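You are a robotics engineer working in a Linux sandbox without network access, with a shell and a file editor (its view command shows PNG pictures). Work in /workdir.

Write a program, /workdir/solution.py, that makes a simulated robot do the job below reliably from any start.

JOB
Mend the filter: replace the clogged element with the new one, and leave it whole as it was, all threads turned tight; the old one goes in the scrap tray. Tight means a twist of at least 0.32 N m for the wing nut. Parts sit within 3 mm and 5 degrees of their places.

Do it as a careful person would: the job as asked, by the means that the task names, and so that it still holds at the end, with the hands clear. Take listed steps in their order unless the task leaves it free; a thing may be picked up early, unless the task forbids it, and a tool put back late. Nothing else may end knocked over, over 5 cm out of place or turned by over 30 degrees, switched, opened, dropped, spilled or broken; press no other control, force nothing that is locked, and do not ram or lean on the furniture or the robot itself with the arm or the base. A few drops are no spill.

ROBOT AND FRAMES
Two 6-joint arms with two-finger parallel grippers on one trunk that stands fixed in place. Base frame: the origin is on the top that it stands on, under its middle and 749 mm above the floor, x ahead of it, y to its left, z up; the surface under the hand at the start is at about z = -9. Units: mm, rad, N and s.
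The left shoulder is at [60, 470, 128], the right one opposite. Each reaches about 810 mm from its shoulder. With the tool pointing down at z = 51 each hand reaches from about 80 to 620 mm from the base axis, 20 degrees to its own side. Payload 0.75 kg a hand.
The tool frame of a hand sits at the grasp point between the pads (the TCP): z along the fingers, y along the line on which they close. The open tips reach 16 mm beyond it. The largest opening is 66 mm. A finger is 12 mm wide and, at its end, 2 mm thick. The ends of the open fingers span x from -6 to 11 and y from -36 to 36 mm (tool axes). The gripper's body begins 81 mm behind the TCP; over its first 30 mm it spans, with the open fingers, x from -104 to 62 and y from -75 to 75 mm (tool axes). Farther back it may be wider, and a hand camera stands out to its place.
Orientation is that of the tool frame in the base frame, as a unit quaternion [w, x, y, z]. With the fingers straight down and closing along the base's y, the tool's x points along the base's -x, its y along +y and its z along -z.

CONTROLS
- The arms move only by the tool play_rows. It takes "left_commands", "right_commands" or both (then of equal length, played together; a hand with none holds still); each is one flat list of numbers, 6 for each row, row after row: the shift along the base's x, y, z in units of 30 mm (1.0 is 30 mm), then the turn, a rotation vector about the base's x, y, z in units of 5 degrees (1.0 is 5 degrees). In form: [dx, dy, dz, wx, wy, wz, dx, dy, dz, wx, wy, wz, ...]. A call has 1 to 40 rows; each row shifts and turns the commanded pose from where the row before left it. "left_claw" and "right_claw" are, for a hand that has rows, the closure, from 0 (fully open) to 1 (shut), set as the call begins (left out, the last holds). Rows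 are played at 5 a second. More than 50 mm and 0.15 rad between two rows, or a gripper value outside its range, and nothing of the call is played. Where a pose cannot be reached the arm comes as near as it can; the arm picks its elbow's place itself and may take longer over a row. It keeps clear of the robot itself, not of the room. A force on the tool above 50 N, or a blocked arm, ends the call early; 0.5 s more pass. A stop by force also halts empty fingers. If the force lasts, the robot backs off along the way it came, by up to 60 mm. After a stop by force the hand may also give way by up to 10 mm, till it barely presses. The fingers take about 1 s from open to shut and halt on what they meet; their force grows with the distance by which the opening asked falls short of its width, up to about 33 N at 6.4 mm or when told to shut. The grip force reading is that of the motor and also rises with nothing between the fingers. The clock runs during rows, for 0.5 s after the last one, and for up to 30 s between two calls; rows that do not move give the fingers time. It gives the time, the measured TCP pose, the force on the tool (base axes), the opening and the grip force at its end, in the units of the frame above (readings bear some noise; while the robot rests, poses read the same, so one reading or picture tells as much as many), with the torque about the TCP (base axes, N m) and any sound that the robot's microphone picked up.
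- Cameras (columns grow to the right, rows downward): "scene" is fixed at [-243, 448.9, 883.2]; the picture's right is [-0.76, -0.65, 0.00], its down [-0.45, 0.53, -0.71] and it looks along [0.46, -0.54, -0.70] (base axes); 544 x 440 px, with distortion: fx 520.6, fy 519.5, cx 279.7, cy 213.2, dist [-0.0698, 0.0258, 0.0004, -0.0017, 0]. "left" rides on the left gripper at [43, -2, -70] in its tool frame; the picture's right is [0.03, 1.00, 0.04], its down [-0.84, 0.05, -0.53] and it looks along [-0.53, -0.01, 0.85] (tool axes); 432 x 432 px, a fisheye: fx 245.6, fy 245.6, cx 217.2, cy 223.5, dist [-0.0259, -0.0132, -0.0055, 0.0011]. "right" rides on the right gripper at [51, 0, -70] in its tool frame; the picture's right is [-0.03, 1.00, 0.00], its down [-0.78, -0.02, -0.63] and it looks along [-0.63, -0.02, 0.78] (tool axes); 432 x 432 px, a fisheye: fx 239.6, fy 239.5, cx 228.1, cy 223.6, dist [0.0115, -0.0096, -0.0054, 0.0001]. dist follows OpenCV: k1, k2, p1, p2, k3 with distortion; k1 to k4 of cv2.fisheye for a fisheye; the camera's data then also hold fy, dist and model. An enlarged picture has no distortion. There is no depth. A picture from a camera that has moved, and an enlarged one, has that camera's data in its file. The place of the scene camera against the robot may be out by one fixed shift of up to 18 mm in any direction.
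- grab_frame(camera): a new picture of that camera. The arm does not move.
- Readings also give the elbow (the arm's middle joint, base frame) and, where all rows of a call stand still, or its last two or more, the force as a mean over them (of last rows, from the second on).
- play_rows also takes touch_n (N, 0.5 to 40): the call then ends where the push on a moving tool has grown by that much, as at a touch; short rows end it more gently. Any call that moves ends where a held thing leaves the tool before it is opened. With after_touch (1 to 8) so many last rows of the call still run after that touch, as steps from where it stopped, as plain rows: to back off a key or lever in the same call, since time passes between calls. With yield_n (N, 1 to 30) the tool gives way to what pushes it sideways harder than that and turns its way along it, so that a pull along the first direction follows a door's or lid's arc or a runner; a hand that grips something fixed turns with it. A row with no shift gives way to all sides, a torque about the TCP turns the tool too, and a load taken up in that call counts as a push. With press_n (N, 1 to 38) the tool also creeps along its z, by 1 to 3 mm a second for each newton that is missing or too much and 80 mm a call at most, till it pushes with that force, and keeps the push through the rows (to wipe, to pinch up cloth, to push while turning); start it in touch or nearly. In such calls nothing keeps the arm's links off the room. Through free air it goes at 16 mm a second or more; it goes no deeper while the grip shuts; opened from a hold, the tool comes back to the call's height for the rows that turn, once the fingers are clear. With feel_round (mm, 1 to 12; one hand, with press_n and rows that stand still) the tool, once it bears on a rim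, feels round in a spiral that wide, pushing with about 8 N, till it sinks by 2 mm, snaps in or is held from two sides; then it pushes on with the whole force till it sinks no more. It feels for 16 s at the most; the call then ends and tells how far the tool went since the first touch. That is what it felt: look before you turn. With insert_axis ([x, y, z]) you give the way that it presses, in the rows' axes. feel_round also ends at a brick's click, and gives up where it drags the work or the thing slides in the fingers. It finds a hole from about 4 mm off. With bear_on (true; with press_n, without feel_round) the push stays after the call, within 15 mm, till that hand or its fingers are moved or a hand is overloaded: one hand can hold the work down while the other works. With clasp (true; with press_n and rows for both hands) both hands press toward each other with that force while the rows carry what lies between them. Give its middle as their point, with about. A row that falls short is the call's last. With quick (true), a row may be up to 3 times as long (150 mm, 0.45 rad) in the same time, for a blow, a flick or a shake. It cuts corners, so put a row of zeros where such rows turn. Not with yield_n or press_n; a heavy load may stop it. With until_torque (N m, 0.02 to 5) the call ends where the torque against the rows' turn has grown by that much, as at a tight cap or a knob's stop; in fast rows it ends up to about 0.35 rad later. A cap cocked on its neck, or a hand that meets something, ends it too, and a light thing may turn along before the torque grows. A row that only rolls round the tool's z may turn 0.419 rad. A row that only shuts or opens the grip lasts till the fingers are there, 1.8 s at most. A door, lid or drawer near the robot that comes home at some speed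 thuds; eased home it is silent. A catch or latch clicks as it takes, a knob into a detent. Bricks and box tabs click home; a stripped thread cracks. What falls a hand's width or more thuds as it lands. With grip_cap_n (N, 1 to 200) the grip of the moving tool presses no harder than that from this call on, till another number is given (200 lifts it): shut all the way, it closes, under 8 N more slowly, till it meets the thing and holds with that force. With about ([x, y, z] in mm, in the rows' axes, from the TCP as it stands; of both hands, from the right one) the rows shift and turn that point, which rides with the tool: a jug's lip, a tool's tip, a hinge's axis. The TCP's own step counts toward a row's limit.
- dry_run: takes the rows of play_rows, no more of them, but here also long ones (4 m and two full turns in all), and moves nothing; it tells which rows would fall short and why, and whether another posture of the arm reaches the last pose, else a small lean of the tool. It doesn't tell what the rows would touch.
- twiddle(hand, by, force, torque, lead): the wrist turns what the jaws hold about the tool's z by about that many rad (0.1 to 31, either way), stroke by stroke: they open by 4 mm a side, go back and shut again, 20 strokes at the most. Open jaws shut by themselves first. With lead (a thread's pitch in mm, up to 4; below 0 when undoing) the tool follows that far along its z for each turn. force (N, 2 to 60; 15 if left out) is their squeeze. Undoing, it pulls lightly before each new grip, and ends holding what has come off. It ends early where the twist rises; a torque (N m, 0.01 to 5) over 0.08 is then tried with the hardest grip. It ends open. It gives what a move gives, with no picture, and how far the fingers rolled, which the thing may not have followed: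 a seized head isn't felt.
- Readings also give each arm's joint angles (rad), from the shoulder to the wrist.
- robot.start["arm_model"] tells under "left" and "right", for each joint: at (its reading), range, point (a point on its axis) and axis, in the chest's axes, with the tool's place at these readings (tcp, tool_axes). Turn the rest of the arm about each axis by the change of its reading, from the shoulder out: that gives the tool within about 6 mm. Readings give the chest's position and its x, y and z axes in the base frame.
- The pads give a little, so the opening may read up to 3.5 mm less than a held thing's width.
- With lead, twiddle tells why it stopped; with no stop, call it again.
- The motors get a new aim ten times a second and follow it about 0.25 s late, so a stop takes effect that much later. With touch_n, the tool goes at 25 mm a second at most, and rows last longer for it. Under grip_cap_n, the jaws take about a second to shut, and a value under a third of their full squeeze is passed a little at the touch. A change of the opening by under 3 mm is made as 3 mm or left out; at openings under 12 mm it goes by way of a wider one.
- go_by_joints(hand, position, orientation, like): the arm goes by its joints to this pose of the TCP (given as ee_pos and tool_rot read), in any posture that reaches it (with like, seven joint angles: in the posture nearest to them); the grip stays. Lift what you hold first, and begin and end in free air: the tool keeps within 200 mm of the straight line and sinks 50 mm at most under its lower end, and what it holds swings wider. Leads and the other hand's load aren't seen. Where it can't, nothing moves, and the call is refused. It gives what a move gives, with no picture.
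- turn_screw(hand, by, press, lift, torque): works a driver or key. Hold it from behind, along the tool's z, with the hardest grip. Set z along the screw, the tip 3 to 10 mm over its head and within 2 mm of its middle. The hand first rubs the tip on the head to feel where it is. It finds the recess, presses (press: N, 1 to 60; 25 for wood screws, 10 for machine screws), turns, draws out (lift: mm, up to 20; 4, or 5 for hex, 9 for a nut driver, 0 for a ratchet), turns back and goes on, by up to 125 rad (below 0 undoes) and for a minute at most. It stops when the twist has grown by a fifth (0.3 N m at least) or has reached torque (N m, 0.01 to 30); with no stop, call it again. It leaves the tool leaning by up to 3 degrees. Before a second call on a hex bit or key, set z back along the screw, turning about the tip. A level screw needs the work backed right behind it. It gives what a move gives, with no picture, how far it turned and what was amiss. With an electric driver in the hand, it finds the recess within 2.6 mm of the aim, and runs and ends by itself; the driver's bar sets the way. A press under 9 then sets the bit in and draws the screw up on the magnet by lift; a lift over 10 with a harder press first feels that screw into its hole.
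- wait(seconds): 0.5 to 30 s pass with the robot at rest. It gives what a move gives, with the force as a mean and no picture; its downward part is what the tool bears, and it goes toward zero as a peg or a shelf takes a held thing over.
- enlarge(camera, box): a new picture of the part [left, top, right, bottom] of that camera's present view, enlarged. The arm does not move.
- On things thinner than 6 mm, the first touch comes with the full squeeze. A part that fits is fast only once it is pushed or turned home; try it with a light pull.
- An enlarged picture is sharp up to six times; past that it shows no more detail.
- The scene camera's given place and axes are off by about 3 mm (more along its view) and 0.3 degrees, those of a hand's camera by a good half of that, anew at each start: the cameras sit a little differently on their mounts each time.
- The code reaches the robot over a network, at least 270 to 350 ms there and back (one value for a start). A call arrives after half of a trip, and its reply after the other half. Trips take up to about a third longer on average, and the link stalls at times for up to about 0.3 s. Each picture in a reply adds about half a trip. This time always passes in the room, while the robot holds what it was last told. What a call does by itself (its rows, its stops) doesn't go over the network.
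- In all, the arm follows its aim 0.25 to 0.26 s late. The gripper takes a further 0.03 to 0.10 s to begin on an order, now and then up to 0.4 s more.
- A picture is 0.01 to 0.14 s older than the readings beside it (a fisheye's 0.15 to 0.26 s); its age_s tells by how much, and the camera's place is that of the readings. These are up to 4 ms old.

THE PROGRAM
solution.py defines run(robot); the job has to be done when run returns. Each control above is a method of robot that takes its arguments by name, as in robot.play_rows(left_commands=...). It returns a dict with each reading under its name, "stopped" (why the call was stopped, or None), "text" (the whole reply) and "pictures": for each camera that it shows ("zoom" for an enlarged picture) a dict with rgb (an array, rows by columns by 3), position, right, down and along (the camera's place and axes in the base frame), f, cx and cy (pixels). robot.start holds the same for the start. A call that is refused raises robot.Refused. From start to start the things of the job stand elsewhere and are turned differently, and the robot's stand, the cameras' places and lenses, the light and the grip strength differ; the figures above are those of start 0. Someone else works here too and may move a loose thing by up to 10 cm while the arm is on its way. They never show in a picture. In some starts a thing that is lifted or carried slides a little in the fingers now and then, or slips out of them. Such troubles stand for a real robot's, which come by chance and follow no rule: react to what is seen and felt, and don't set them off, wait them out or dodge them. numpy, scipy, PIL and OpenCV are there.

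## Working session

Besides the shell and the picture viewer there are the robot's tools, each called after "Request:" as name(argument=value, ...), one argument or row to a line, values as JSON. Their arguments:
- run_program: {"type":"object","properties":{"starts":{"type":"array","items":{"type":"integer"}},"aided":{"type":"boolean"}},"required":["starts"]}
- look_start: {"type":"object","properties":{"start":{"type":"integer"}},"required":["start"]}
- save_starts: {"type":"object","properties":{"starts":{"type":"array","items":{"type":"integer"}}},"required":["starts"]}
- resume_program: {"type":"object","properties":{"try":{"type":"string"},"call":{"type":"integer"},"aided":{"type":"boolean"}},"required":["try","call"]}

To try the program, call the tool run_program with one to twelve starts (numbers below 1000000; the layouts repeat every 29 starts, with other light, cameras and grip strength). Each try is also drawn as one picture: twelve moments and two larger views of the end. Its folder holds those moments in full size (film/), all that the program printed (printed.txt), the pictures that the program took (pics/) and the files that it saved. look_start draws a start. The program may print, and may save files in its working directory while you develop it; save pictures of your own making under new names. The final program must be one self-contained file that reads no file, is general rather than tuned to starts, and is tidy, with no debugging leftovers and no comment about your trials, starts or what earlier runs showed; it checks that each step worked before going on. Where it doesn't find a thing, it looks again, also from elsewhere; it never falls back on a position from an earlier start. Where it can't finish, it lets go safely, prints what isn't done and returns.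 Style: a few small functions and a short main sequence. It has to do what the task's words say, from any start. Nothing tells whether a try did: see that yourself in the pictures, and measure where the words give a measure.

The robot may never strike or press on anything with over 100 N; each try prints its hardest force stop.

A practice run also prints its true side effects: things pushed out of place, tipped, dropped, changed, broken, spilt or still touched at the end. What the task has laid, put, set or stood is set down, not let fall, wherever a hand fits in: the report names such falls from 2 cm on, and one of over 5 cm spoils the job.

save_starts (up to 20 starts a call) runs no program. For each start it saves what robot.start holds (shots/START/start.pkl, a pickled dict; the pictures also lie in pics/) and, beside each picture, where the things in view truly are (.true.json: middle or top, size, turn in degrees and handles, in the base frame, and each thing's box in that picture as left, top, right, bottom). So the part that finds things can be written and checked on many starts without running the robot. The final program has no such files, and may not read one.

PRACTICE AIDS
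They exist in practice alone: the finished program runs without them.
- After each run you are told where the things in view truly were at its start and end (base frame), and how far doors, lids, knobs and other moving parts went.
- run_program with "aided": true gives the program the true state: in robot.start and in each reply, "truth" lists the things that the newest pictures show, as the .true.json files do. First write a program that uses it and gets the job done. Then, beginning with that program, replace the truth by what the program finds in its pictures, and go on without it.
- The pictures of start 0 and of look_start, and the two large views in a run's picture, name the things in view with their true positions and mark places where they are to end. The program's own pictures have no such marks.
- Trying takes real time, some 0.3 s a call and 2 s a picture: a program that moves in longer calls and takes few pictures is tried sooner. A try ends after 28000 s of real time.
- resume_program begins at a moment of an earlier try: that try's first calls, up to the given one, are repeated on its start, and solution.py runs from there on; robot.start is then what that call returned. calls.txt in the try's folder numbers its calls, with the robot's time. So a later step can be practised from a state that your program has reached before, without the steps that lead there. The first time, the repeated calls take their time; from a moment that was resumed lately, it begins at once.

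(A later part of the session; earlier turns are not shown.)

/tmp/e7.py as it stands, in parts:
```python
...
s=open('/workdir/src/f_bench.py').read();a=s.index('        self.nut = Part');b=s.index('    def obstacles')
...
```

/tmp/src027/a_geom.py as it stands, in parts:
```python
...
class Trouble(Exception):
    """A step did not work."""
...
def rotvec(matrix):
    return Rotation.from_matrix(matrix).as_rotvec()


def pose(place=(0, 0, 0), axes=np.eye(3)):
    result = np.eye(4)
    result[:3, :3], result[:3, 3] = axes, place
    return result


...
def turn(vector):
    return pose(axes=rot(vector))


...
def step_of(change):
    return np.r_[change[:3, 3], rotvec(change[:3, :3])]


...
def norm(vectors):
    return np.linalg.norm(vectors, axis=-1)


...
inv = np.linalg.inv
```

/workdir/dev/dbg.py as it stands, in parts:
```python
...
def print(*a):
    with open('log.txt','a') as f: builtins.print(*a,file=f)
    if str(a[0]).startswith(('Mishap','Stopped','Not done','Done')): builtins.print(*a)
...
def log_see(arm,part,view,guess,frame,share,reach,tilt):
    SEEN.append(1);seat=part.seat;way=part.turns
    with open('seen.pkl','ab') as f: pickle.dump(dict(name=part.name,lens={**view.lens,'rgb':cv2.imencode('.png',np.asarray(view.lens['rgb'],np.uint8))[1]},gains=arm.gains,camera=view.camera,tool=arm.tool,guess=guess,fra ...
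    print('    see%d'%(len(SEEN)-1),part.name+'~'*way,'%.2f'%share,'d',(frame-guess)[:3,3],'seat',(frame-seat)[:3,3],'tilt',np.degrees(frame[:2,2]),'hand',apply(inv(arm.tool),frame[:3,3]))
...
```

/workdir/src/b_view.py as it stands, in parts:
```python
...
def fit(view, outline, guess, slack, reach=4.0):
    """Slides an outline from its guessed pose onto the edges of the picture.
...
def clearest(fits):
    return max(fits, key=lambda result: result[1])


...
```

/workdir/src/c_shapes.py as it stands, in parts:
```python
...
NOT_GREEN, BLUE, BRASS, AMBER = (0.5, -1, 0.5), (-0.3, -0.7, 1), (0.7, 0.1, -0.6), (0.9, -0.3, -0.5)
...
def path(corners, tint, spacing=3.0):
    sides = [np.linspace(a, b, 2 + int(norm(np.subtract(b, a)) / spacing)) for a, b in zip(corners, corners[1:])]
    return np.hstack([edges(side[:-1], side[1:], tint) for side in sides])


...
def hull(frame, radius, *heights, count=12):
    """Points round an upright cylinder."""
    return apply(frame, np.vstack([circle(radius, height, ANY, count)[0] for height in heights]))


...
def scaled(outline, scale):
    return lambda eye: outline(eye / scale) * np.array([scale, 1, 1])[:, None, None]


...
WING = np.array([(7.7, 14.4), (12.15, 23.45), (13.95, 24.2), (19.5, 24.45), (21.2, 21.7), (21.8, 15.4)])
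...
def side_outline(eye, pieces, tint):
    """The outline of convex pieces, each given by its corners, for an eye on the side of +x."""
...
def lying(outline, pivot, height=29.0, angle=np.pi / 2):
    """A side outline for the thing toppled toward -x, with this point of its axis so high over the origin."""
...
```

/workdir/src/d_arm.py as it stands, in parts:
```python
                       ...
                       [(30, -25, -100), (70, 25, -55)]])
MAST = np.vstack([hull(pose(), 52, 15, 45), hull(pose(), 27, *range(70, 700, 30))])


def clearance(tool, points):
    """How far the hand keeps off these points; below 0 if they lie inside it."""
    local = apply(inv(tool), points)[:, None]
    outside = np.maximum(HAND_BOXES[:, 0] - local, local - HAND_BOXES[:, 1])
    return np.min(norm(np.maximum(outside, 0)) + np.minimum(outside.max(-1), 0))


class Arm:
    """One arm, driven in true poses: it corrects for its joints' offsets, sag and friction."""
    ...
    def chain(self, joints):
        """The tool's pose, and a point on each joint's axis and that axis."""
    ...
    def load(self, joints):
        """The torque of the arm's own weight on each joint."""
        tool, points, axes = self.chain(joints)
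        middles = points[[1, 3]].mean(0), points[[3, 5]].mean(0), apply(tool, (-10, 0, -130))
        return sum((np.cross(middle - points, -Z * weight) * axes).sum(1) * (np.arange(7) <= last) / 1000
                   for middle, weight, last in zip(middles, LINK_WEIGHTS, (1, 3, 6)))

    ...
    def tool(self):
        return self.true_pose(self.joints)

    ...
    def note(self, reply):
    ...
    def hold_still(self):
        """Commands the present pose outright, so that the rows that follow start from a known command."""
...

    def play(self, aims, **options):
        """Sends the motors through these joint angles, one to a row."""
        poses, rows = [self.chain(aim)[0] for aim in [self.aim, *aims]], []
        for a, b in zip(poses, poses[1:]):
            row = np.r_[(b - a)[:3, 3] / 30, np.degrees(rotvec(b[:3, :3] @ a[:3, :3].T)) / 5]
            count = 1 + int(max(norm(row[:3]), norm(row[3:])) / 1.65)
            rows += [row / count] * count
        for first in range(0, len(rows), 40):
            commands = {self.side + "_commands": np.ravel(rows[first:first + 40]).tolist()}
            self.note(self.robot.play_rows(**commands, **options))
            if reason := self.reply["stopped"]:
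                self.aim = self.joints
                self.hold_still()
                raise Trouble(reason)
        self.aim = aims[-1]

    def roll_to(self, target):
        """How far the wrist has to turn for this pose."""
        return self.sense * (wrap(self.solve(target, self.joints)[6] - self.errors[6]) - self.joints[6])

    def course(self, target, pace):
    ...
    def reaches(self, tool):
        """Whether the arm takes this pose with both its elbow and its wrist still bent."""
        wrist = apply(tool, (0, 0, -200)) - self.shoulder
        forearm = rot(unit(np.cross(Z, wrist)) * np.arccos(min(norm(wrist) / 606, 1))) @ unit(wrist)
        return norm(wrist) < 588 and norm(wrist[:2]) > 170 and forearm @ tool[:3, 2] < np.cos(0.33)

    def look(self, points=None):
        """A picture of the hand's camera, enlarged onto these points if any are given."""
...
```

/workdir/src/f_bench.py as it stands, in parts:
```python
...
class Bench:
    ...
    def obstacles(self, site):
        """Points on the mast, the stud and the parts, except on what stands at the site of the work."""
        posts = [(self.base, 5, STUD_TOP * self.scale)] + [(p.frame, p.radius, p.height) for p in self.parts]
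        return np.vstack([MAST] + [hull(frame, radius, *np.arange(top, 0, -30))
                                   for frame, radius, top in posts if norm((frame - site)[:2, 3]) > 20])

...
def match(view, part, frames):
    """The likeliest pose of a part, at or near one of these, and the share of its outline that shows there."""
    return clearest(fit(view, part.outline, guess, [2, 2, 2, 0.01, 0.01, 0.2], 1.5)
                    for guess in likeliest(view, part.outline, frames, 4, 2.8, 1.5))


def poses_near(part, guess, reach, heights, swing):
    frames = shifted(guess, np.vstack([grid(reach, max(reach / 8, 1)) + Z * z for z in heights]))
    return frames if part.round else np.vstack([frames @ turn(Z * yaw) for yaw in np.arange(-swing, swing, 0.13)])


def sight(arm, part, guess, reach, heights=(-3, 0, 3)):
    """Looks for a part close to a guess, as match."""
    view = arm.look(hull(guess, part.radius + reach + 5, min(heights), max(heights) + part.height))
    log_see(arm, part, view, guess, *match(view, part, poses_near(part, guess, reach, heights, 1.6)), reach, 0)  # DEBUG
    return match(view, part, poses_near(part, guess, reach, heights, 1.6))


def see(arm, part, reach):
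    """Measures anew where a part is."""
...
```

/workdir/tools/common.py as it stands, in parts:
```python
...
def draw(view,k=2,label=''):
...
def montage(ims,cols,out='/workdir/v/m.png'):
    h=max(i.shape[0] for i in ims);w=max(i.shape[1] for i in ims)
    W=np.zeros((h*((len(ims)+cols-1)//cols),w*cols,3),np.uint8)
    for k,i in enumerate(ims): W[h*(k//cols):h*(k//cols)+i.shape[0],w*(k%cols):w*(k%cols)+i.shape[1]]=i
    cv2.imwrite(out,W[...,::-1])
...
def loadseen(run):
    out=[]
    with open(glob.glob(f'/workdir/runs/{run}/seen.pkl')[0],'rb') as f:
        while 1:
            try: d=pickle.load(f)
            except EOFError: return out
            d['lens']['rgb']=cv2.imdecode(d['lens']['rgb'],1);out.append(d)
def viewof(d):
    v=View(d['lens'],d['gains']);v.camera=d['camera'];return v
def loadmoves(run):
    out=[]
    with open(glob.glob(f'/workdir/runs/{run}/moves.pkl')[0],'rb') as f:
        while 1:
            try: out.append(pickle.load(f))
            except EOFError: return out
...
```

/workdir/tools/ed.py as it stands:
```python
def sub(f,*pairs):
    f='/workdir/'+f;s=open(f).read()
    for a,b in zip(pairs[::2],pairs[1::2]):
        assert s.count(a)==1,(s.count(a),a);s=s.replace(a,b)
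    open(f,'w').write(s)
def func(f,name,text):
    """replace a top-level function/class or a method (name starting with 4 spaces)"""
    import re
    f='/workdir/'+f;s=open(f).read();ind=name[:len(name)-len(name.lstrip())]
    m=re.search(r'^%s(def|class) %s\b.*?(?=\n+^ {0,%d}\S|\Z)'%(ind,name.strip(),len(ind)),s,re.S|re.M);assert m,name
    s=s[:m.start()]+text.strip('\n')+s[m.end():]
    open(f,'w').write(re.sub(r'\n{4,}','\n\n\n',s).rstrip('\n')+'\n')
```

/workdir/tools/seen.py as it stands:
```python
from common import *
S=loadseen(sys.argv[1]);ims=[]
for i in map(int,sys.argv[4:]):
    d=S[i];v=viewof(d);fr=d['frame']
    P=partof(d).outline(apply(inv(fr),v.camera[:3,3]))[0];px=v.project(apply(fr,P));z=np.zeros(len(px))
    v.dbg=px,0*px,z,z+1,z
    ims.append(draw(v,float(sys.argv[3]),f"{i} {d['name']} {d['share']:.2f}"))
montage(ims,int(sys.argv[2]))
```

```bash
cd /workdir && cat > /tmp/lag.py <<'E'
exec(open('/workdir/tools/common.py').read())
import glob
class R: pass
Arm.hold_still=lambda s:None
rb=R();rb.start=pickle.load(open('/workdir/shots/0/start.pkl','rb'))
A={s:Arm(rb,s) for s in('left','right')}
for d in sorted(glob.glob('/workdir/runs/02[18]_*')):
    M=loadmoves(d.split('/')[-1]);o=[]
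    for m in M:
        a=A[m['side']];s=step_of(inv(a.chain(m['aim'])[0])@a.chain(m['q'])[0]);o.append((norm(s[:3]),norm(s[3:]),np.abs(m['aim']-m['q']).max()))
    o=np.array(o);print(d[-12:],len(o),np.sort(o[:,0])[-4:].round(),['%.2f'%x for x in np.sort(o[:,1])[-3:]],['%.2f'%x for x in np.sort(o[:,2])[-3:]])
E
python3 /tmp/lag.py
```

```text
/021_start12 634 [21. 22. 32. 34.] ['0.05', '0.06', '0.06'] ['0.04', '0.04', '0.04']
/021_start13 721 [20. 21. 21. 22.] ['0.05', '0.05', '0.05'] ['0.05', '0.05', '0.05']
/021_start14 726 [22. 22. 24. 24.] ['0.05', '0.06', '0.06'] ['0.05', '0.05', '0.06']
/021_start15 750 [17. 18. 18. 19.] ['0.04', '0.04', '0.05'] ['0.03', '0.03', '0.04']
/021_start17 653 [20. 22. 22. 22.] ['0.05', '0.05', '0.05'] ['0.03', '0.04', '0.04']
/021_start18 749 [22. 23. 24. 24.] ['0.05', '0.05', '0.05'] ['0.04', '0.04', '0.05']
/021_start19 690 [21. 22. 22. 22.] ['0.05', '0.05', '0.05'] ['0.04', '0.04', '0.04']
s/021_start2 306 [19. 23. 24. 24.] ['0.05', '0.05', '0.05'] ['0.04', '0.04', '0.05']
/021_start20 653 [24. 25. 25. 26.] ['0.05', '0.05', '0.05'] ['0.04', '0.04', '0.04']
/021_start21 646 [16. 17. 17. 18.] ['0.05', '0.05', '0.05'] ['0.05', '0.05', '0.05']
/021_start22 679 [25. 26. 26. 27.] ['0.06', '0.06', '0.06'] ['0.05', '0.06', '0.06']
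/021_start23 1069 [23. 24. 24. 27.] ['0.06', '0.06', '0.06'] ['0.05', '0.05', '0.05']
/028_start24 1015 [24. 24. 24. 26.] ['0.05', '0.05', '0.06'] ['0.04', '0.04', '0.04']
/028_start25 901 [183. 191. 191. 192.] ['0.06', '0.07', '0.07'] ['0.51', '0.51', '0.51']
/028_start26 440 [21. 21. 22. 26.] ['0.05', '0.05', '0.05'] ['0.03', '0.03', '0.04']
/028_start27 783 [20. 21. 22. 23.] ['0.05', '0.05', '0.05'] ['0.04', '0.04', '0.04']
```

```bash
cd /workdir && cat > /tmp/lag2.py <<'E'
exec(open('/workdir/tools/common.py').read())
class R: pass
Arm.hold_still=lambda s:None
rb=R();rb.start=pickle.load(open('/workdir/shots/0/start.pkl','rb'))
A={s:Arm(rb,s) for s in('left','right')}
M=loadmoves('028_start25');n=0
L=[np.abs(m['aim']-m['q']).max() for m in M];i0=[i for i,l in enumerate(L) if l>.07][0]
for m in M[i0-5:i0+14]:
    a=A[m['side']];print(m['t'],m['names'][:3],m['tool'][:3,3].round(),m['tool'][:3,2],a.chain(m['aim'])[0][:3,3].round(),m['q'],m['F'])
E
python3 /tmp/lag2.py; grep -n "REFUSED\|Mishap\|TEXT" runs/028_start25/log.txt | cut -c1-200 | head -20
```

```text
1621.7 ['move', 'settle', 'pick'] [ 171. -349.   81.] [-0.17  0.16 -0.97] [ 164. -354.   72.] [ 0.55 -0.52  0.    2.59  0.24  1.15 -2.05] [3.9, 3.5, 1.3]
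1623.1 ['move', 'settle', 'pick'] [ 171. -349.   81.] [-0.17  0.16 -0.97] [ 165. -354.   72.] [ 0.55 -0.52  0.    2.59  0.24  1.15 -2.05] [4.1, 3.8, 1.6]
1624.8 ['move', 'lower', 'pick'] [ 171. -350.   79.] [-0.17  0.17 -0.97] [ 165. -354.   69.] [ 0.54 -0.52  0.    2.6   0.24  1.14 -2.07] [2.6, 3.9, 2.2]
1626.6 ['move', 'lower', 'pick'] [ 172. -349.   80.] [-0.16  0.17 -0.97] [ 163. -353.   65.] [ 0.54 -0.53  0.    2.6   0.24  1.13 -2.07] [2.4, -0.9, 4.0]
1628.6 ['move', 'lower', 'pick'] [ 172. -348.   79.] [-0.16  0.17 -0.97] [ 163. -353.   63.] [ 0.55 -0.53 -0.    2.6   0.24  1.12 -2.07] [2.0, -0.7, 3.8]
1630.7 ['move', 'lower', 'pick'] [ 172. -348.   79.] [-0.15  0.18 -0.97] [ 164. -354.   60.] [ 0.54 -0.54  0.    2.61  0.25  1.12 -2.08] [0.8, 1.5, 3.7]
1632.1 ['move', 'rise', 'let_go'] [ 172. -347.   88.] [-0.12  0.2  -0.97] [ 168. -351.   75.] [ 0.54 -0.58 -0.    2.6   0.25  1.14 -2.08] [-0.7, -0.3, -4.6]
1633.5 ['claw', 'let_go', 'free_hands'] [ 172. -347.   88.] [-0.12  0.2  -0.97] [ 168. -351.   75.] [ 0.54 -0.58 -0.    2.6   0.25  1.14 -2.08] [-0.3, -1.0, -3.4]
1637.0 ['move', 'free_hands', 'persist'] [ 176. -344.  204.] [-0.09  0.23 -0.97] [ 171. -348.  191.] [ 0.54 -0.7   0.    2.27  0.23  1.53 -2.  ] [-0.4, -0.4, -5.5]
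1638.5 ['move', 'rise', 'let_go'] [252. 361. 331.] [ 0.01  0.06 -1.  ] [252. 352. 337.] [ 0.55 -0.38  0.    1.6  -0.    1.92 -0.  ] [-1.8, 0.7, -2.4]
1639.9 ['claw', 'let_go', 'free_hands'] [252. 361. 331.] [ 0.01  0.06 -1.  ] [252. 352. 337.] [ 0.55 -0.38  0.    1.6  -0.    1.92 -0.  ] [-2.6, 0.3, -2.5]
1641.3 ['move', 'free_hands', 'persist'] [252. 361. 331.] [ 0.01  0.06 -1.  ] [252. 352. 337.] [ 0.55 -0.38  0.    1.6  -0.    1.92 -0.  ] [-2.6, 1.1, -2.8]
1646.0 ['move', 'travel', 'relocate'] [ 227. -159.  220.] [ 0.03 -0.05 -1.  ] [ 223. -162.  210.] [ 1.11 -0.01  0.    1.61 -0.06  1.58 -0.06] [-2.2, -7.3, -5.4]
1648.7 ['move', 'travel', 'relocate'] [ 225. -163.  210.] [-0.01  0.   -1.  ] [ 226. -169.  217.] [ 1.07 -0.04  0.    1.68 -0.    1.51 -0.05] [3.3, 7.7, 3.2]
1654.1 ['move', 'travel', 'overviews'] [ 249. -352.  327.] [-0.    0.01 -1.  ] [ 247. -358.  334.] [ 0.55 -0.41  0.    1.64 -0.    1.91 -0.05] [-2.3, 0.4, -5.7]
1656.6 ['move', 'travel', 'overviews'] [ 250. -351.  326.] [-0.01  0.   -1.  ] [ 249. -354.  332.] [ 0.55 -0.4   0.    1.64 -0.01  1.91 -0.05] [-3.9, -3.8, -7.1]
1661.8 ['move', 'search', 'find_upright'] [ 310. -406.  328.] [-0.01  0.   -1.  ] [ 309. -410.  334.] [ 0.25 -0.29  0.    1.53 -0.01  1.91 -0.36] [-6.0, -0.6, -7.0]
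1665.9 ['move', 'travel', 'overviews'] [ 250. -352.  331.] [ 0.01  0.01 -1.  ] [ 245. -357.  334.] [ 0.55 -0.41 -0.    1.63 -0.01  1.92 -0.06] [5.6, 1.8, 6.1]
1668.4 ['move', 'travel', 'overviews'] [ 250. -351.  329.] [-0. -0. -1.] [ 248. -355.  330.] [ 0.55 -0.4   0.    1.63 -0.01  1.92 -0.05] [1.2, 0.4, 5.2]
158:Mishap: the fingers did not get round the cover
192:Mishap: the fingers did not get round the new element
227:TEXT 1896.2 right stopped in row 9 (right hand): the held thing left the tool; the commanded pose is now the measured one
228:Mishap: stopped in row 9 (right hand): the held thing left the tool; the commanded pose is now the measured one
240:Mishap: the wing nut is not where it was expected
260:Mishap: the fingers did not get round the wing nut
281:TEXT 2321.5 right stopped in row 3 (right hand): the held thing left the tool; the commanded pose is now the measured one
282:REFUSED
283:Mishap: stopped in row 3 (right hand): the held thing left the tool; the commanded pose is now the measured one
284:TEXT 2331.8 right stops so far: 1, the hardest at 73 N stopped in row 3 (right hand): the force on the tool passed its limit at 73 N (the readings are from after the stop); the commanded pose is n
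285:REFUSED
286:Mishap: stopped in row 3 (right hand): the force on the tool passed its limit at 73 N (the readings are from after the stop); the commanded pose is now the measured one
287:TEXT 2333.2 right stops so far: 1, the hardest at 73 N
288:TEXT 2334.6 right stops so far: 1, the hardest at 73 N
289:TEXT 2335.7 right stops so far: 1, the hardest at 73 N
290:TEXT 2337.1 left stops so far: 1, the hardest at 73 N
291:TEXT 2338.6 left stops so far: 1, the hardest at 73 N
292:TEXT 2340.0 left stops so far: 1, the hardest at 73 N
293:TEXT 2341.3 right stops so far: 2, the hardest at 79 N stopped in row 3 (right hand): the force on the tool passed its limit at 79 N (the readings are from after the stop); the commanded pose is n
294:REFUSED
```

```bash
cd /workdir && sed -i 's/if l>.07/if l>.12/; s/M\[i0-5:i0+14\]/M[i0-4:i0+12]/' /tmp/lag2.py && python3 /tmp/lag2.py; sed -n 225,283p runs/028_start25/log.txt | cut -c1-150
```

```text
2319.8 ['claw', 'seize', 'pick'] [ 108. -185.    7.] [ 0.35 -0.53 -0.78] [ 111. -177.    8.] [ 1.62  0.42  0.    1.94 -0.34  1.41 -0.43] [-0.2, -5.6, 3.3]
2321.5 ['move', 'travel', 'tip_up'] [ 108. -185.   16.] [ 0.35 -0.52 -0.78] [ 112. -188.   18.] [ 1.62  0.4   0.    1.94 -0.34  1.42 -0.44] [1.4, -4.8, 1.7]
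2322.9 ['move', 'rise', 'let_go'] [ 108. -185.   16.] [ 0.35 -0.52 -0.78] [ 111. -180.   21.] [ 1.62  0.4   0.    1.94 -0.34  1.42 -0.44] [1.7, -3.9, 0.9]
2325.1 ['claw', 'let_go', 'free_hands'] [ 108. -184.   16.] [ 0.35 -0.52 -0.78] [ 111. -180.   21.] [ 1.62  0.4  -0.    1.94 -0.34  1.42 -0.44] [-0.2, -1.3, 0.4]
2326.2 ['move', 'free_hands', 'persist'] [ 108. -184.   16.] [ 0.35 -0.52 -0.78] [ 112. -182.  201.] [ 1.62  0.4  -0.    1.94 -0.34  1.42 -0.44] [1.0, -2.4, 0.7]
2327.6 ['move', 'rise', 'let_go'] [252. 361. 331.] [ 0.01  0.06 -1.  ] [253. 352. 337.] [ 0.55 -0.38  0.    1.6  -0.    1.92 -0.  ] [-1.3, 0.2, -0.8]
2329.1 ['claw', 'let_go', 'free_hands'] [252. 361. 331.] [ 0.01  0.06 -1.  ] [253. 352. 337.] [ 0.55 -0.38  0.    1.6  -0.    1.92 -0.  ] [-1.2, 0.1, -1.2]
2330.5 ['move', 'free_hands', 'persist'] [252. 361. 331.] [ 0.01  0.06 -1.  ] [253. 352. 337.] [ 0.55 -0.38  0.    1.6  -0.    1.92 -0.  ] [-1.5, 0.7, -1.0]
2331.8 ['move', 'travel', 'relocate'] [ 108. -183.    8.] [ 0.36 -0.51 -0.78] [ 111. -186.   10.] [ 1.63  0.42  0.    1.94 -0.35  1.4  -0.43] [-1.4, 3.5, 3.4]
2333.2 ['move', 'rise', 'let_go'] [ 108. -183.    8.] [ 0.36 -0.51 -0.78] [ 110. -177.   12.] [ 1.63  0.42  0.    1.94 -0.35  1.4  -0.43] [-0.4, 2.5, 3.0]
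2334.6 ['claw', 'let_go', 'free_hands'] [ 108. -183.    8.] [ 0.36 -0.51 -0.78] [ 110. -177.   12.] [ 1.63  0.42  0.    1.94 -0.35  1.4  -0.43] [-0.1, 2.5, 3.1]
2335.7 ['move', 'free_hands', 'persist'] [ 108. -183.    8.] [ 0.36 -0.52 -0.78] [ 111. -180.  201.] [ 1.63  0.42  0.    1.94 -0.35  1.4  -0.43] [0.4, 2.9, 0.3]
2337.1 ['move', 'rise', 'let_go'] [252. 361. 331.] [ 0.01  0.06 -1.  ] [253. 352. 337.] [ 0.55 -0.38  0.    1.6  -0.    1.92 -0.  ] [-1.7, 0.3, -1.7]
2338.6 ['claw', 'let_go', 'free_hands'] [252. 361. 331.] [ 0.01  0.06 -1.  ] [253. 352. 337.] [ 0.55 -0.38  0.    1.6  -0.    1.92 -0.  ] [-1.4, -0.1, -1.3]
2340.0 ['move', 'free_hands', 'persist'] [252. 361. 331.] [ 0.01  0.06 -1.  ] [253. 352. 337.] [ 0.55 -0.38  0.    1.6  -0.    1.92 -0.  ] [-1.5, 1.5, -2.6]
2341.3 ['move', 'travel', 'relocate'] [ 107. -182.    8.] [ 0.37 -0.51 -0.78] [ 111. -186.   10.] [ 1.64  0.42  0.    1.94 -0.36  1.4  -0.43] [-1.2, 1.4, 3.2]
    lower 12.8/4/0 8.4/2/0 6.1/3/0 3.9/2/0 1.5/3/1 1.3/8/1 1.3/10/1
  shut t1893 [-1.8 -1.3  1.1] q7 -0.44 lag 0.009 Fz 17.5 T 0.0 w 45.8
TEXT 1896.2 right stopped in row 9 (right hand): the held thing left the tool; the commanded pose is now the measured one
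Mishap: stopped in row 9 (right hand): the held thing left the tool; the commanded pose is now the measured one
    see103 wing nut 0.14 d [-3.6 -0.7  2.8] seat [-3.6 -0.7  2.8] tilt [-0.  -0.2] hand [ 2.   3.7 68.9]
    see104 wing nut 0.24 d [-1.6 17.7  0.6] seat [  -7.4  -50.  -143. ] tilt [ 0.1 -0. ] hand [-45.9 136.3 335.3]
    ways ['0.24', '0.23']
    see105 wing nut~ 0.76 d [-4.6 12.5 -1.4] seat [-155.4  -20.2 -145. ] tilt [ 0.2 -0.5] hand [ 64.4 239.3 337.1]
    ways ['0.21', '0.76']
    see106 wing nut~ 0.76 d [-0.   0.5 -1.6] seat [-155.4  -19.7 -146.5] tilt [-0.3 -0.4] hand [ 66.4 320.7 339. ]
    ways ['0.31', '0.76']
plan wing nut right lean 0.00 cost 0.00 [  70.4 -182.5   -8.3] [  70.4 -182.5   -8.3]
room 110.0
    see107 wing nut~ 0.63 d [-0.6 -1.5 -0.2] seat [-156.   -21.7 -145.2] tilt [-0.7 -0.3] hand [ 4.4  1.5 89.5]
    see108 wing nut~ 0.47 d [ 0.2 -0.1 -0.2] seat [-155.8  -21.8 -145.4] tilt [-0.3 -0.2] hand [ 3.6  0.6 43.8]
Mishap: the wing nut is not where it was expected
    see109 wing nut 0.10 d [-1.2  0.8 -4. ] seat [-1.2  0.8 -4. ] tilt [0.2 0.3] hand [ 0.2  1.  81.3]
    see110 wing nut~ 0.23 d [-14.2  10.1   0.3] seat [ -20.   -57.6 -143.3] tilt [-0. -0.] hand [-33.6 134.8 335. ]
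    ways ['0.23', '0.23']
    see111 wing nut~ 0.74 d [-4.3 12.4 -0.3] seat [-155.1  -20.3 -143.9] tilt [ 0.2 -0.6] hand [ 61.3 238.1 336.2]
    ways ['0.23', '0.74']
    see112 wing nut~ 0.74 d [ 0.5  1.2 -2. ] seat [-154.6  -19.1 -145.9] tilt [-0.3 -0.5] hand [ 64.2 318.8 338.6]
    ways ['0.32', '0.74']
plan wing nut right lean 0.00 cost 0.00 [  70.7 -182.6   -7.3] [  70.7 -182.6   -7.3]
room 110.0
    see113 wing nut~ 0.62 d [-0.7 -1.3 -1.5] seat [-155.9  -21.6 -145.4] tilt [-0.6 -0.3] hand [ 4.6  3.7 91.5]
    see114 wing nut~ 0.50 d [-0.  -0.1  0. ] seat [-155.9  -21.7 -145.4] tilt [-0.4 -0.2] hand [ 4.5  1.  45.2]
    lower 17.8/4/0 12.1/3/0 9.2/3/0 6.3/4/1 3.8/4/1 0.9/3/1
  shut t2065 [-0.3 -0.4 -0.2] q7 -0.79 lag -0.000 Fz 0.8 T -0.04 w 45.8
    see115 wing nut~ 0.51 d [ 0.  -0.9  1.7] seat [-137.1  -34.9  -71.5] tilt [-0.2 -0.2] hand [ 4.   0.1 16.7]
    lower 20.2/3/0 13.7/4/0 9.1/3/0 6.1/3/0 3.2/4/0 -0.1/4/0 0.1/16/0
    see116 wing nut~ 0.53 d [ 0.1  0.  -2.1] seat [-136.6  -30.2 -145.6] tilt [-0.1  0.1] hand [ 4.2 -1.2 50. ]
    see117 wing nut~ 0.80 d [-0.7 -0.6  1. ] seat [-137.3  -30.9 -144.6] tilt [-0.1 -0.5] hand [-41.2   0.7  73.7]
    see118 wing nut~ 0.79 d [-0.1 -0.1  1.1] seat [-137.4  -30.9 -143.5] tilt [ 0.  -0.5] hand [-13.6  -0.2  37.3]
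    lower 20.7/2/0 19.9/3/1 20.1/3/3 19.8/3/5 19.6/3/8
Mishap: the fingers did not get round the wing nut
    see119 wing nut 0.11 d [-1.  -1.3  2.5] seat [-1.  -1.3  2.5] tilt [-0.   0.4] hand [ 1.2  0.7 66.1]
    see120 wing nut 0.24 d [-2.6 -1.1 -0.2] seat [  -8.4  -68.8 -143.9] tilt [-0.2 -0.1] hand [-39.3 120.7 332.9]
    ways ['0.24', '0.22']
    see121 wing nut~ 0.70 d [-15.6  -5.8  -2.2] seat [-136.4  -28.6 -145.8] tilt [-0.2 -0.4] hand [ 48.1 222.5 336. ]
    ways ['0.27', '0.70']
    see122 wing nut~ 0.80 d [-0.8  1.9 -2.1] seat [-137.2  -26.7 -148. ] tilt [-0.1 -0.4] hand [ 45.7 304.8 340.6]
    ways ['0.32', '0.80']
plan wing nut right lean 0.00 cost 0.00 [  89.4 -190.8   -9.1] [  89.4 -190.8   -9.1]
room 112.36102527122117
    see123 wing nut~ 0.56 d [-0.3 -1.6  0.7] seat [-136.7  -30.2 -145.1] tilt [-0.6 -0.2] hand [ 5.5  2.2 89.1]
    see124 wing nut~ 0.51 d [-0.   0.2 -0.2] seat [-136.7  -30.  -145.3] tilt [-0.4 -0.2] hand [ 4.   0.3 44.6]
    lower 18.4/3/0 12.3/3/0 9.0/4/0 5.3/3/0 2.6/4/0 0.4/4/0
  shut t2220 [0.6 0.1 0. ] q7 -0.83 lag 0.003 Fz 1.1 T 0.02 w 45.8
    see125 wing nut~ 0.53 d [ 1.  -0.7  1.6] seat [-110.1  -32.   -73.2] tilt [-0.1  0.1] hand [ 4.3  0.1 17.2]
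    lower 15.3/4/0 10.6/4/0 7.3/3/0 4.2/3/1 1.5/3/0 -0.2/3/0 -0.2/10/1
    see126 wing nut~ 0.56 d [ 0.2  0.8 -1.5] seat [-110.6  -30.5 -145.2] tilt [-0.3 -0. ] hand [ 2.8 -0.5 52. ]
    see127 wing nut~ 0.81 d [-0.9 -1.  -0.5] seat [-111.4  -31.5 -145.7] tilt [-0.2 -0.5] hand [-42.4   1.7  76.3]
    see128 wing nut~ 0.75 d [ 0.5 -0.2  1.7] seat [-110.9  -31.6 -144. ] tilt [-0.  -0.4] hand [-12.5   0.9  38.2]
    lower 1.7/3/1 1.7/7/1 1.7/9/2 1.7/7/2 1.7/9/3 1.7/8/4 1.7/11/4
  shut t2320 [-0.  -2.   1.8] q7 -0.43 lag 0.020 Fz 3.3 T -0.02 w 45.5
TEXT 2321.5 right stopped in row 3 (right hand): the held thing left the tool; the commanded pose is now the measured one
REFUSED
Mishap: stopped in row 3 (right hand): the held thing left the tool; the commanded pose is now the measured one
```

```bash
cd /workdir && cat > /tmp/p.py <<'E'
import sys;sys.path.insert(0,'/workdir/tools')
from ed import *
func('src/d_arm.py','    play','''
    def play(self, aims, **options):
        """Sends the motors through these joint angles, one to a row, and checks that the arm has followed."""
        rows, goals = [], []
        for before, after in zip([self.aim, *aims], aims):
            a, b = self.chain(before)[0], self.chain(after)[0]
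            row = np.r_[(b - a)[:3, 3] / 30, np.degrees(rotvec(b[:3, :3] @ a[:3, :3].T)) / 5]
            count = 1 + int(max(norm(row[:3]), norm(row[3:])) / 1.65)
            rows += [row / count] * count
            goals += list(np.linspace(before, after, count + 1)[1:])
        for first in range(0, len(rows), 40):
            commands = {self.side + "_commands": np.ravel(rows[first:first + 40]).tolist()}
            self.note(self.robot.play_rows(**commands, **options))
            self.aim = goals[first:first + 40][-1]
            reason = self.reply["stopped"]
            if reason or np.abs(self.aim - self.joints)[:6].max() > 0.09:
                self.aim = self.joints
                self.hold_still()
                raise Trouble(reason or f"the {self.side} arm did not follow")
''')
sub('src/d_arm.py','''MAST = np.vstack([hull(pose(), 52, 15, 45), hull(pose(), 27, *range(70, 700, 30))])
''','''MAST = np.vstack([hull(pose(), 52, 15, 45), hull(pose(), 27, *range(70, 700, 30))])
TRUNK = np.vstack([MAST, *(hull(pose((60, y, 0)), 115, 20, 50, 80, count=30) for y in (-470, 470))])
''','''        """Whether the arm takes this pose with both its elbow and its wrist still bent."""''',
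'''        """Whether the arm takes this pose clear of the trunk, with both its elbow and its wrist still bent."""''',
'''        return norm(wrist) < 588 and norm(wrist[:2]) > 170 and forearm @ tool[:3, 2] < np.cos(0.33)''',
'''        return (norm(wrist) < 588 and norm(wrist[:2]) > 130 and forearm @ tool[:3, 2] < np.cos(0.33)
                and clearance(tool, TRUNK) > 3)''')
sub('src/f_bench.py','Points on the mast, the stud','Points on the trunk, the stud','np.vstack([MAST] + [hull(frame, radius, *np.arange(top, 0, -30))\n','np.vstack([TRUNK] + [hull(frame, radius, *np.arange(top, 0, -30))\n ')
func('src/f_bench.py','sight','''
def sight(arm, part, guess, reach, heights=(-3, 0, 3)):
    """Looks for a part close to a guess, as match."""
    view = arm.look(hull(guess, part.radius + reach + 5, min(heights), max(heights) + part.height))
    fits = [match(view, part, frames) for frames in (guess[None], poses_near(part, guess, reach, heights, 1.6))]
    log_see(arm, part, view, guess, *clearest(fits), reach, 0)  # DEBUG
    return clearest(fits)
''')
E
python3 /tmp/p.py && cd tools && time python3 dry.py job $(seq 0 28) && python3 seen.py 028_start25 4 .7 107 108 115 117 118 124 128 122
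```

```text
0 | r j6 0.71..1.92 j5 0.02 j7 0.06 j4 2.07 err 0 lean 0.32 low 86 mast 57 | r j6 0.64..1.34 j5 0.36 j7 1.01 j4 2.36 err 0 lean 0.32 low 82 mast 56
1 | r j6 0.73..1.92 j5 0.01 j7 0.08 j4 1.71 err 0 lean 0.40 low 78 mast 69 | r j6 0.94..1.81 j5 0.03 j7 0.05 j4 1.67 err 0 lean 0.40 low 106 mast 69
2 | l j6 0.50..1.92 j5 0.02 j7 0.14 j4 2.14 err 0 lean 0.40 low 79 mast 149 | r j6 0.64..1.92 j5 0.01 j7 0.02 j4 2.08 err 0 lean 0.40 low 107 mast 195
3 | l j6 0.43..1.92 j5 1.12 j7 1.66 j4 2.69 err 0 lean 0.64 low 56 mast 40 | r j6 0.55..1.92 j5 0.80 j7 1.30 j4 2.62 err 0 lean 0.64 low 95 mast 104
4 | l j6 0.58..1.92 j5 0.01 j7 0.15 j4 2.24 err 0 lean 0.32 low 86 mast 131 | r j6 0.73..1.92 j5 0.01 j7 0.04 j4 2.19 err 0 lean 0.32 low 107 mast 154
5 | l j6 0.84..1.92 j5 0.00 j7 0.13 j4 2.32 err 0 lean 0.08 low 103 mast 141 | r j6 0.88..1.92 j5 0.00 j7 0.07 j4 2.25 err 0 lean 0.08 low 99 mast 127
6 | l j6 0.63..1.92 j5 0.01 j7 0.17 j4 2.57 err 0 lean 0.24 low 90 mast 86 | r j6 0.80..1.92 j5 0.02 j7 0.08 j4 2.50 err 0 lean 0.24 low 104 mast 53
7 | l j6 0.94..1.92 j5 0.00 j7 0.48 j4 2.18 err 0 lean 0.00 low 109 mast 26 | r j6 0.94..1.92 j5 0.00 j7 0.20 j4 2.14 err 0 lean 0.00 low 105 mast 27
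8 | r j6 0.49..1.92 j5 0.02 j7 0.06 j4 2.17 err 0 lean 0.48 low 70 mast 53 | r j6 0.84..1.56 j5 0.00 j7 0.40 j4 2.03 err 0 lean 0.48 low 104 mast 23
9 | l j6 0.44..1.92 j5 0.01 j7 0.15 j4 2.51 err 0 lean 0.40 low 80 mast 140 | r j6 0.62..1.92 j5 0.03 j7 0.07 j4 2.44 err 0 lean 0.40 low 108 mast 60
10 | l j6 0.39..1.92 j5 1.12 j7 1.60 j4 2.48 err 0 lean 0.64 low 53 mast 98 | r j6 0.48..1.92 j5 0.83 j7 1.28 j4 2.43 err 0 lean 0.64 low 91 mast 82
11 | l j6 0.47..1.92 j5 0.02 j7 0.19 j4 2.25 err 0 lean 0.40 low 75 mast 72 | r j6 0.61..1.92 j5 0.01 j7 0.05 j4 2.36 err 0 lean 0.40 low 103 mast 55
12 | r j6 0.33..1.92 j5 0.57 j7 0.78 j4 2.31 err 0 lean 0.64 low 58 mast 120 | r j6 0.65..1.61 j5 0.03 j7 0.13 j4 2.25 err 0 lean 0.64 low 98 mast 120
13 | l j6 0.67..1.92 j5 0.02 j7 0.14 j4 2.35 err 0 lean 0.24 low 92 mast 139 | r j6 0.83..1.92 j5 0.00 j7 0.03 j4 2.28 err 0 lean 0.24 low 106 mast 167
14 | l j6 0.88..1.92 j5 0.00 j7 0.13 j4 2.45 err 0 lean 0.00 low 107 mast 87 | r j6 0.97..1.92 j5 0.02 j7 0.22 j4 2.38 err 0 lean 0.08 low 97 mast 73
15 | l j6 0.44..1.92 j5 0.01 j7 0.18 j4 2.59 err 0 lean 0.40 low 77 mast 58 | r j6 0.62..1.92 j5 0.04 j7 0.02 j4 2.51 err 0 lean 0.40 low 104 mast 103
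16 | l j6 0.43..1.92 j5 0.77 j7 1.23 j4 2.43 err 0 lean 0.56 low 63 mast 81 | r j6 0.55..1.92 j5 0.58 j7 1.01 j4 2.48 err 0 lean 0.56 low 103 mast 154
17 | l j6 0.72..1.92 j5 0.01 j7 0.16 j4 2.50 err 0 lean 0.16 low 96 mast 86 | r j6 0.88..1.92 j5 0.01 j7 0.40 j4 2.43 err 0 lean 0.16 low 104 mast 113
18 | l j6 0.66..1.92 j5 0.01 j7 0.13 j4 2.23 err 0 lean 0.24 low 89 mast 155 | r j6 0.80..1.92 j5 0.01 j7 0.13 j4 2.17 err 0 lean 0.24 low 103 mast 76
19 | l j6 0.43..1.92 j5 0.01 j7 0.17 j4 2.53 err 0 lean 0.40 low 76 mast 67 | r j6 0.60..1.92 j5 0.04 j7 0.07 j4 2.46 err 0 lean 0.40 low 104 mast 90
20 | l j6 0.42..1.92 j5 0.83 j7 1.31 j4 2.54 err 0 lean 0.56 low 63 mast 118 | r j6 0.56..1.92 j5 0.61 j7 1.06 j4 2.48 err 0 lean 0.56 low 93 mast 172
21 | l j6 0.43..1.92 j5 0.76 j7 1.21 j4 2.39 err 0 lean 0.56 low 65 mast 81 | r j6 0.56..1.92 j5 0.57 j7 1.00 j4 2.33 err 0 lean 0.56 low 105 mast 59
22 | l j6 0.84..1.92 j5 0.01 j7 0.13 j4 2.24 err 0 lean 0.08 low 106 mast 130 | r j6 0.88..1.92 j5 0.00 j7 0.06 j4 2.41 err 0 lean 0.08 low 107 mast 135
23 | l j6 0.95..1.92 j5 0.00 j7 0.10 j4 2.09 err 0 lean 0.00 low 107 mast 183 | r j6 0.65..1.92 j5 0.01 j7 0.04 j4 2.20 err 0 lean 0.24 low 85 mast 158
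24 | l j6 0.98..1.92 j5 0.00 j7 0.12 j4 2.01 err 0 lean 0.00 low 110 mast 149 | r j6 0.72..1.92 j5 0.01 j7 0.05 j4 2.32 err 0 lean 0.16 low 95 mast 87
25 | r j6 0.59..1.92 j5 0.03 j7 0.06 j4 2.30 err 0 lean 0.40 low 80 mast 26 | r j6 0.94..1.65 j5 0.01 j7 0.19 j4 2.66 err 0 lean 0.40 low 107 mast 26
26 | l j6 0.91..1.92 j5 0.00 j7 0.16 j4 2.44 err 0 lean 0.00 low 108 mast 68 | r j6 0.89..1.92 j5 0.00 j7 0.11 j4 2.48 err 0 lean 0.00 low 104 mast 70
27 | l j6 0.98..1.92 j5 0.00 j7 0.11 j4 2.07 err 0 lean 0.00 low 110 mast 163 | r j6 0.73..1.92 j5 0.01 j7 0.06 j4 2.02 err 0 lean 0.24 low 88 mast 143
28 | l j6 0.89..1.92 j5 0.00 j7 0.10 j4 2.46 err 0 lean 0.00 low 107 mast 172 | l j6 1.05..1.72 j5 0.02 j7 0.21 j4 2.38 err 0 lean 0.08 low 98 mast 97
real	0m50.429s
user	0m49.721s
sys	0m0.147s
```

View /workdir/v/m.png

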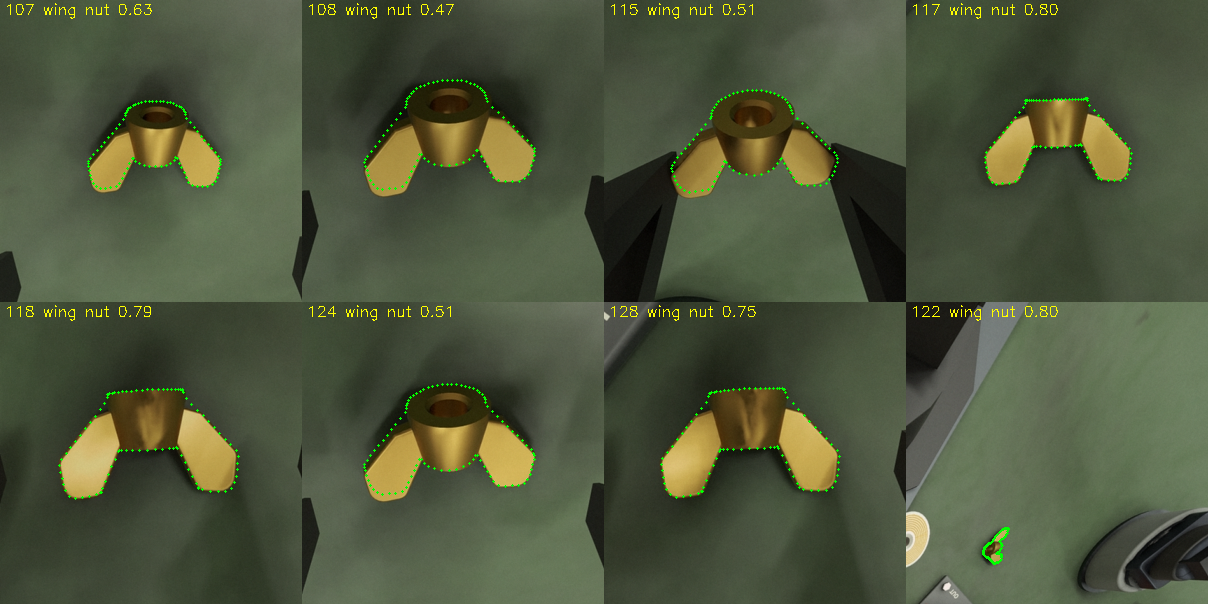

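```bash
cd /workdir/tools && cat > side3.py <<'E'
from common import *
def load(L):
    D=[]
    for run,idx in L:
        S=loadseen(run);D+=[S[i] for i in idx]
    return D
D=load((('028_start25',(107,108,115,118,124)),('027_start5',(135,132)),('027_start9',(48,51))))
SL=[2,2,2,.1,.01,.2]
def o(g):
    W=np.vstack([(6,11),WING[:-1],(g['r5'],g['z5']),(g['r6'],g['z6']),(6,g['z7'])]);wings=[np.array([(x,w*y,z) for y,z in W for x in(-g['t'],g['t'])]) for w in(-1,1)]
    hub=np.vstack([hull(pose(),g['r0'],0,count=24),hull(pose(),g['r2'],g['z2'],count=24)])
    return lying(lambda e:side_outline(e,[hub,*wings],BRASS),17.5,6.4,g['a']/20)
G=dict(r5=21.8,z5=15.4,r6=12,z6=5,z7=3,t=1.7,r0=9.4,r2=7.1,z2=13.3,a=35)
V=[viewof(d) for d in D]
F=[clearest(fit(v,scaled(o(G),d['scale']),d['frame']@turn(Z*a)@pose(x*X),SL,1.5) for a in(0,np.pi) for x in(0,-5.5))[0] for d,v in zip(D,V)]
def score(g,pr=0):
    s=0
    for d,v,f in zip(D,V,F):
        fr,sh=fit(v,scaled(o(g),d['scale']),f,SL,1.0);px,n,of,c,st=v.dbg;s+=np.mean(c*np.exp(-(of-st)**2/1.5))
        if pr: print('%.2f z %.1f roll %.0f pitch %.1f'%(sh,(fr-d['base'])[2,3],np.degrees(fr[2,1]),np.degrees(fr[2,0])))
    return s/len(D)
b=score(G)
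for step in(.8,.4,.2,.1):
    for k in 'a t z6 r6 z7 z5 r5 r0 r2 z2'.split():
        for sg in(1,-1):
            while (s:=score({**G,k:G[k]+sg*step}))>b+.001: b=s;G[k]+=sg*step
score(G,1);print(b,{k:round(v,2) for k,v in G.items()});montage([draw(v,.7) for v in V],5)
E
python3 side3.py; grep -n "see.*wing nut" ../runs/028_start26/log.txt | awk '$5>0.45' | tail -8 | cut -c1-150; sed -n 150,175p ../runs/028_start27/log.txt | cut -c1-150
```

```text
0.81 z -2.4 roll 7 pitch 1.1
0.80 z -1.6 roll 7 pitch 1.5
0.81 z 70.4 roll 7 pitch 1.2
0.84 z -2.6 roll 6 pitch 0.5
0.83 z -1.6 roll 7 pitch 1.5
0.96 z -3.9 roll 7 pitch 1.4
0.86 z -9.9 roll 7 pitch 0.8
0.80 z -5.3 roll -7 pitch 0.7
0.78 z -4.4 roll 10 pitch 2.2
0.7646884868746708 {'r5': 21.8, 'z5': 15.4, 'r6': 12, 'z6': 4.2, 'z7': 4.6, 't': 1.9, 'r0': 9.7, 'r2': 7.0, 'z2': 13.3, 'a': 35.4}
689:    see341 wing nut~ 0.51 d [-13.3  -0.1   0.8] seat [  52.9 -304.6 -129.4] tilt [ 0.1 -0.1] hand [-41.2  17.6 329.6]
711:    see352 wing nut~ 0.48 d [-11.7  -2.8   0.7] seat [  39.4 -292.3 -129.6] tilt [0.1 0.3] hand [-56.8 -27.1 330.7]
731:    see362 wing nut~ 0.59 d [14.3 -5.3  1. ] seat [ 240.4 -174.8 -129.2] tilt [-0. -0.] hand [146.8 188.9 332. ]
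745:    see369 wing nut~ 0.52 d [ 5.4 15.7  0. ] seat [ 371.5  571.1 -130.2] tilt [-0.2  0.1] hand [-142.7  337.4  329.2]
757:    see375 wing nut~ 0.53 d [ 4.5 15.3 -1. ] seat [ 365.6  565.8 -131.2] tilt [ 0.1 -0. ] hand [203.7 295.6 330.1]
811:    see402 wing nut~ 0.46 d [ 6.1  0.1 -0.7] seat [  27.2 -304.4 -131. ] tilt [-0.1 -0.1] hand [-40.2  45.2 331.1]
855:    see424 wing nut~ 0.57 d [13.4 -4.6  0.8] seat [ 239.5 -174.2 -129.4] tilt [-0.  0.] hand [151.  187.5 331.1]
867:    see430 wing nut~ 0.52 d [ 5.8 15.1  0.6] seat [ 371.9  570.6 -129.6] tilt [-0.3 -0.1] hand [-144.4  337.7  327.7]
    see67 new element 0.97 d [ 2.6  0.9 -0.9] seat [ 108.  -315.4  -37.6] tilt [0.3 0.3] hand [-152.4  -15.8  329.7]
    ways ['0.97', '0.31']
    see68 new element 0.98 d [-1.  -0.2  0.4] seat [ 107.  -315.6  -37.2] tilt [0.4 0.2] hand [-230.6  -22.6  330. ]
    ways ['0.98', '0.44']
TRUTH after new element []
    see69 wing nut 0.86 d [ 2.2 -0.8  0.1] seat [-188.6  202.1 -137.3] tilt [0.2 0. ] hand [ 0.8  1.  88.2]
    see70 wing nut 0.83 d [-0.1  0.1  0.8] seat [-188.7  202.2 -136.4] tilt [ 0.4 -0.2] hand [ 1.5  0.5 47.4]
    lower 17.0/4/0 12.1/4/0 8.0/2/1 5.6/3/1 3.9/3/1 1.7/3/1 -0.1/3/1
  shut t1531 [-0.1  0.4 -0.4] q7 0.22 lag 0.003 Fz 4.0 T -0.07 w 18.1
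TRUTH upset wing nut [('wing nut', [114.0, 233.0, 7.0], 103)]
    see71 wing nut~ 0.57 d [ -5.2 -16.9  -3.9] seat [-159.9  201.9 -138.9] tilt [-0.7 -0.2] hand [  46.4 -175.7  334.1]
    ways ['0.23', '0.57']
    see72 wing nut 0.31 d [16.2  6.  -0.1] seat [  -3.4  304.8 -135.1] tilt [-0.2  0.3] hand [-33.4  -6.3 330.9]
    ways ['0.31', '0.28']
    see73 wing nut~ 0.30 d [14.9  1.1  0.1] seat [  90.2  514.9 -135. ] tilt [-0.1 -0.1] hand [ -3.8 221.8 330.7]
    ways ['0.20', '0.30']
    see74 wing nut 0.22 d [  7.4 -11.2   0.7] seat [ 257.8  192.6 -134.3] tilt [-0.1  0.3] hand [-314.8   34.1  331.4]
    ways ['0.22', '0.22']
    see75 wing nut~ 0.28 d [-5.5  1.4 -0.2] seat [ 219.8  145.2 -135.2] tilt [ 0.  -0.1] hand [-307.1  -26.1  332.2]
    ways ['0.28', '0.28']
    see76 wing nut~ 0.22 d [-6.2  6.   0.7] seat [ 199.2  294.8 -134.4] tilt [ 0.  -0.1] hand [-211.5   90.7  331. ]
    ways ['0.17', '0.22']
    see77 wing nut~ 0.33 d [ -6.1 -15.6   1.6] seat [ -10.8   43.2 -133.4] tilt [-0.2  0.7] hand [-282.9   14.7  329.4]
    ways ['0.29', '0.33']
    see78 wing nut~ 0.49 d [ -4.9 -17.   -0.5] seat [-159.6  201.7 -135.6] tilt [-0.6  0.2] hand [-122.2 -131.8  330.7]
    ways ['0.18', '0.49']
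```

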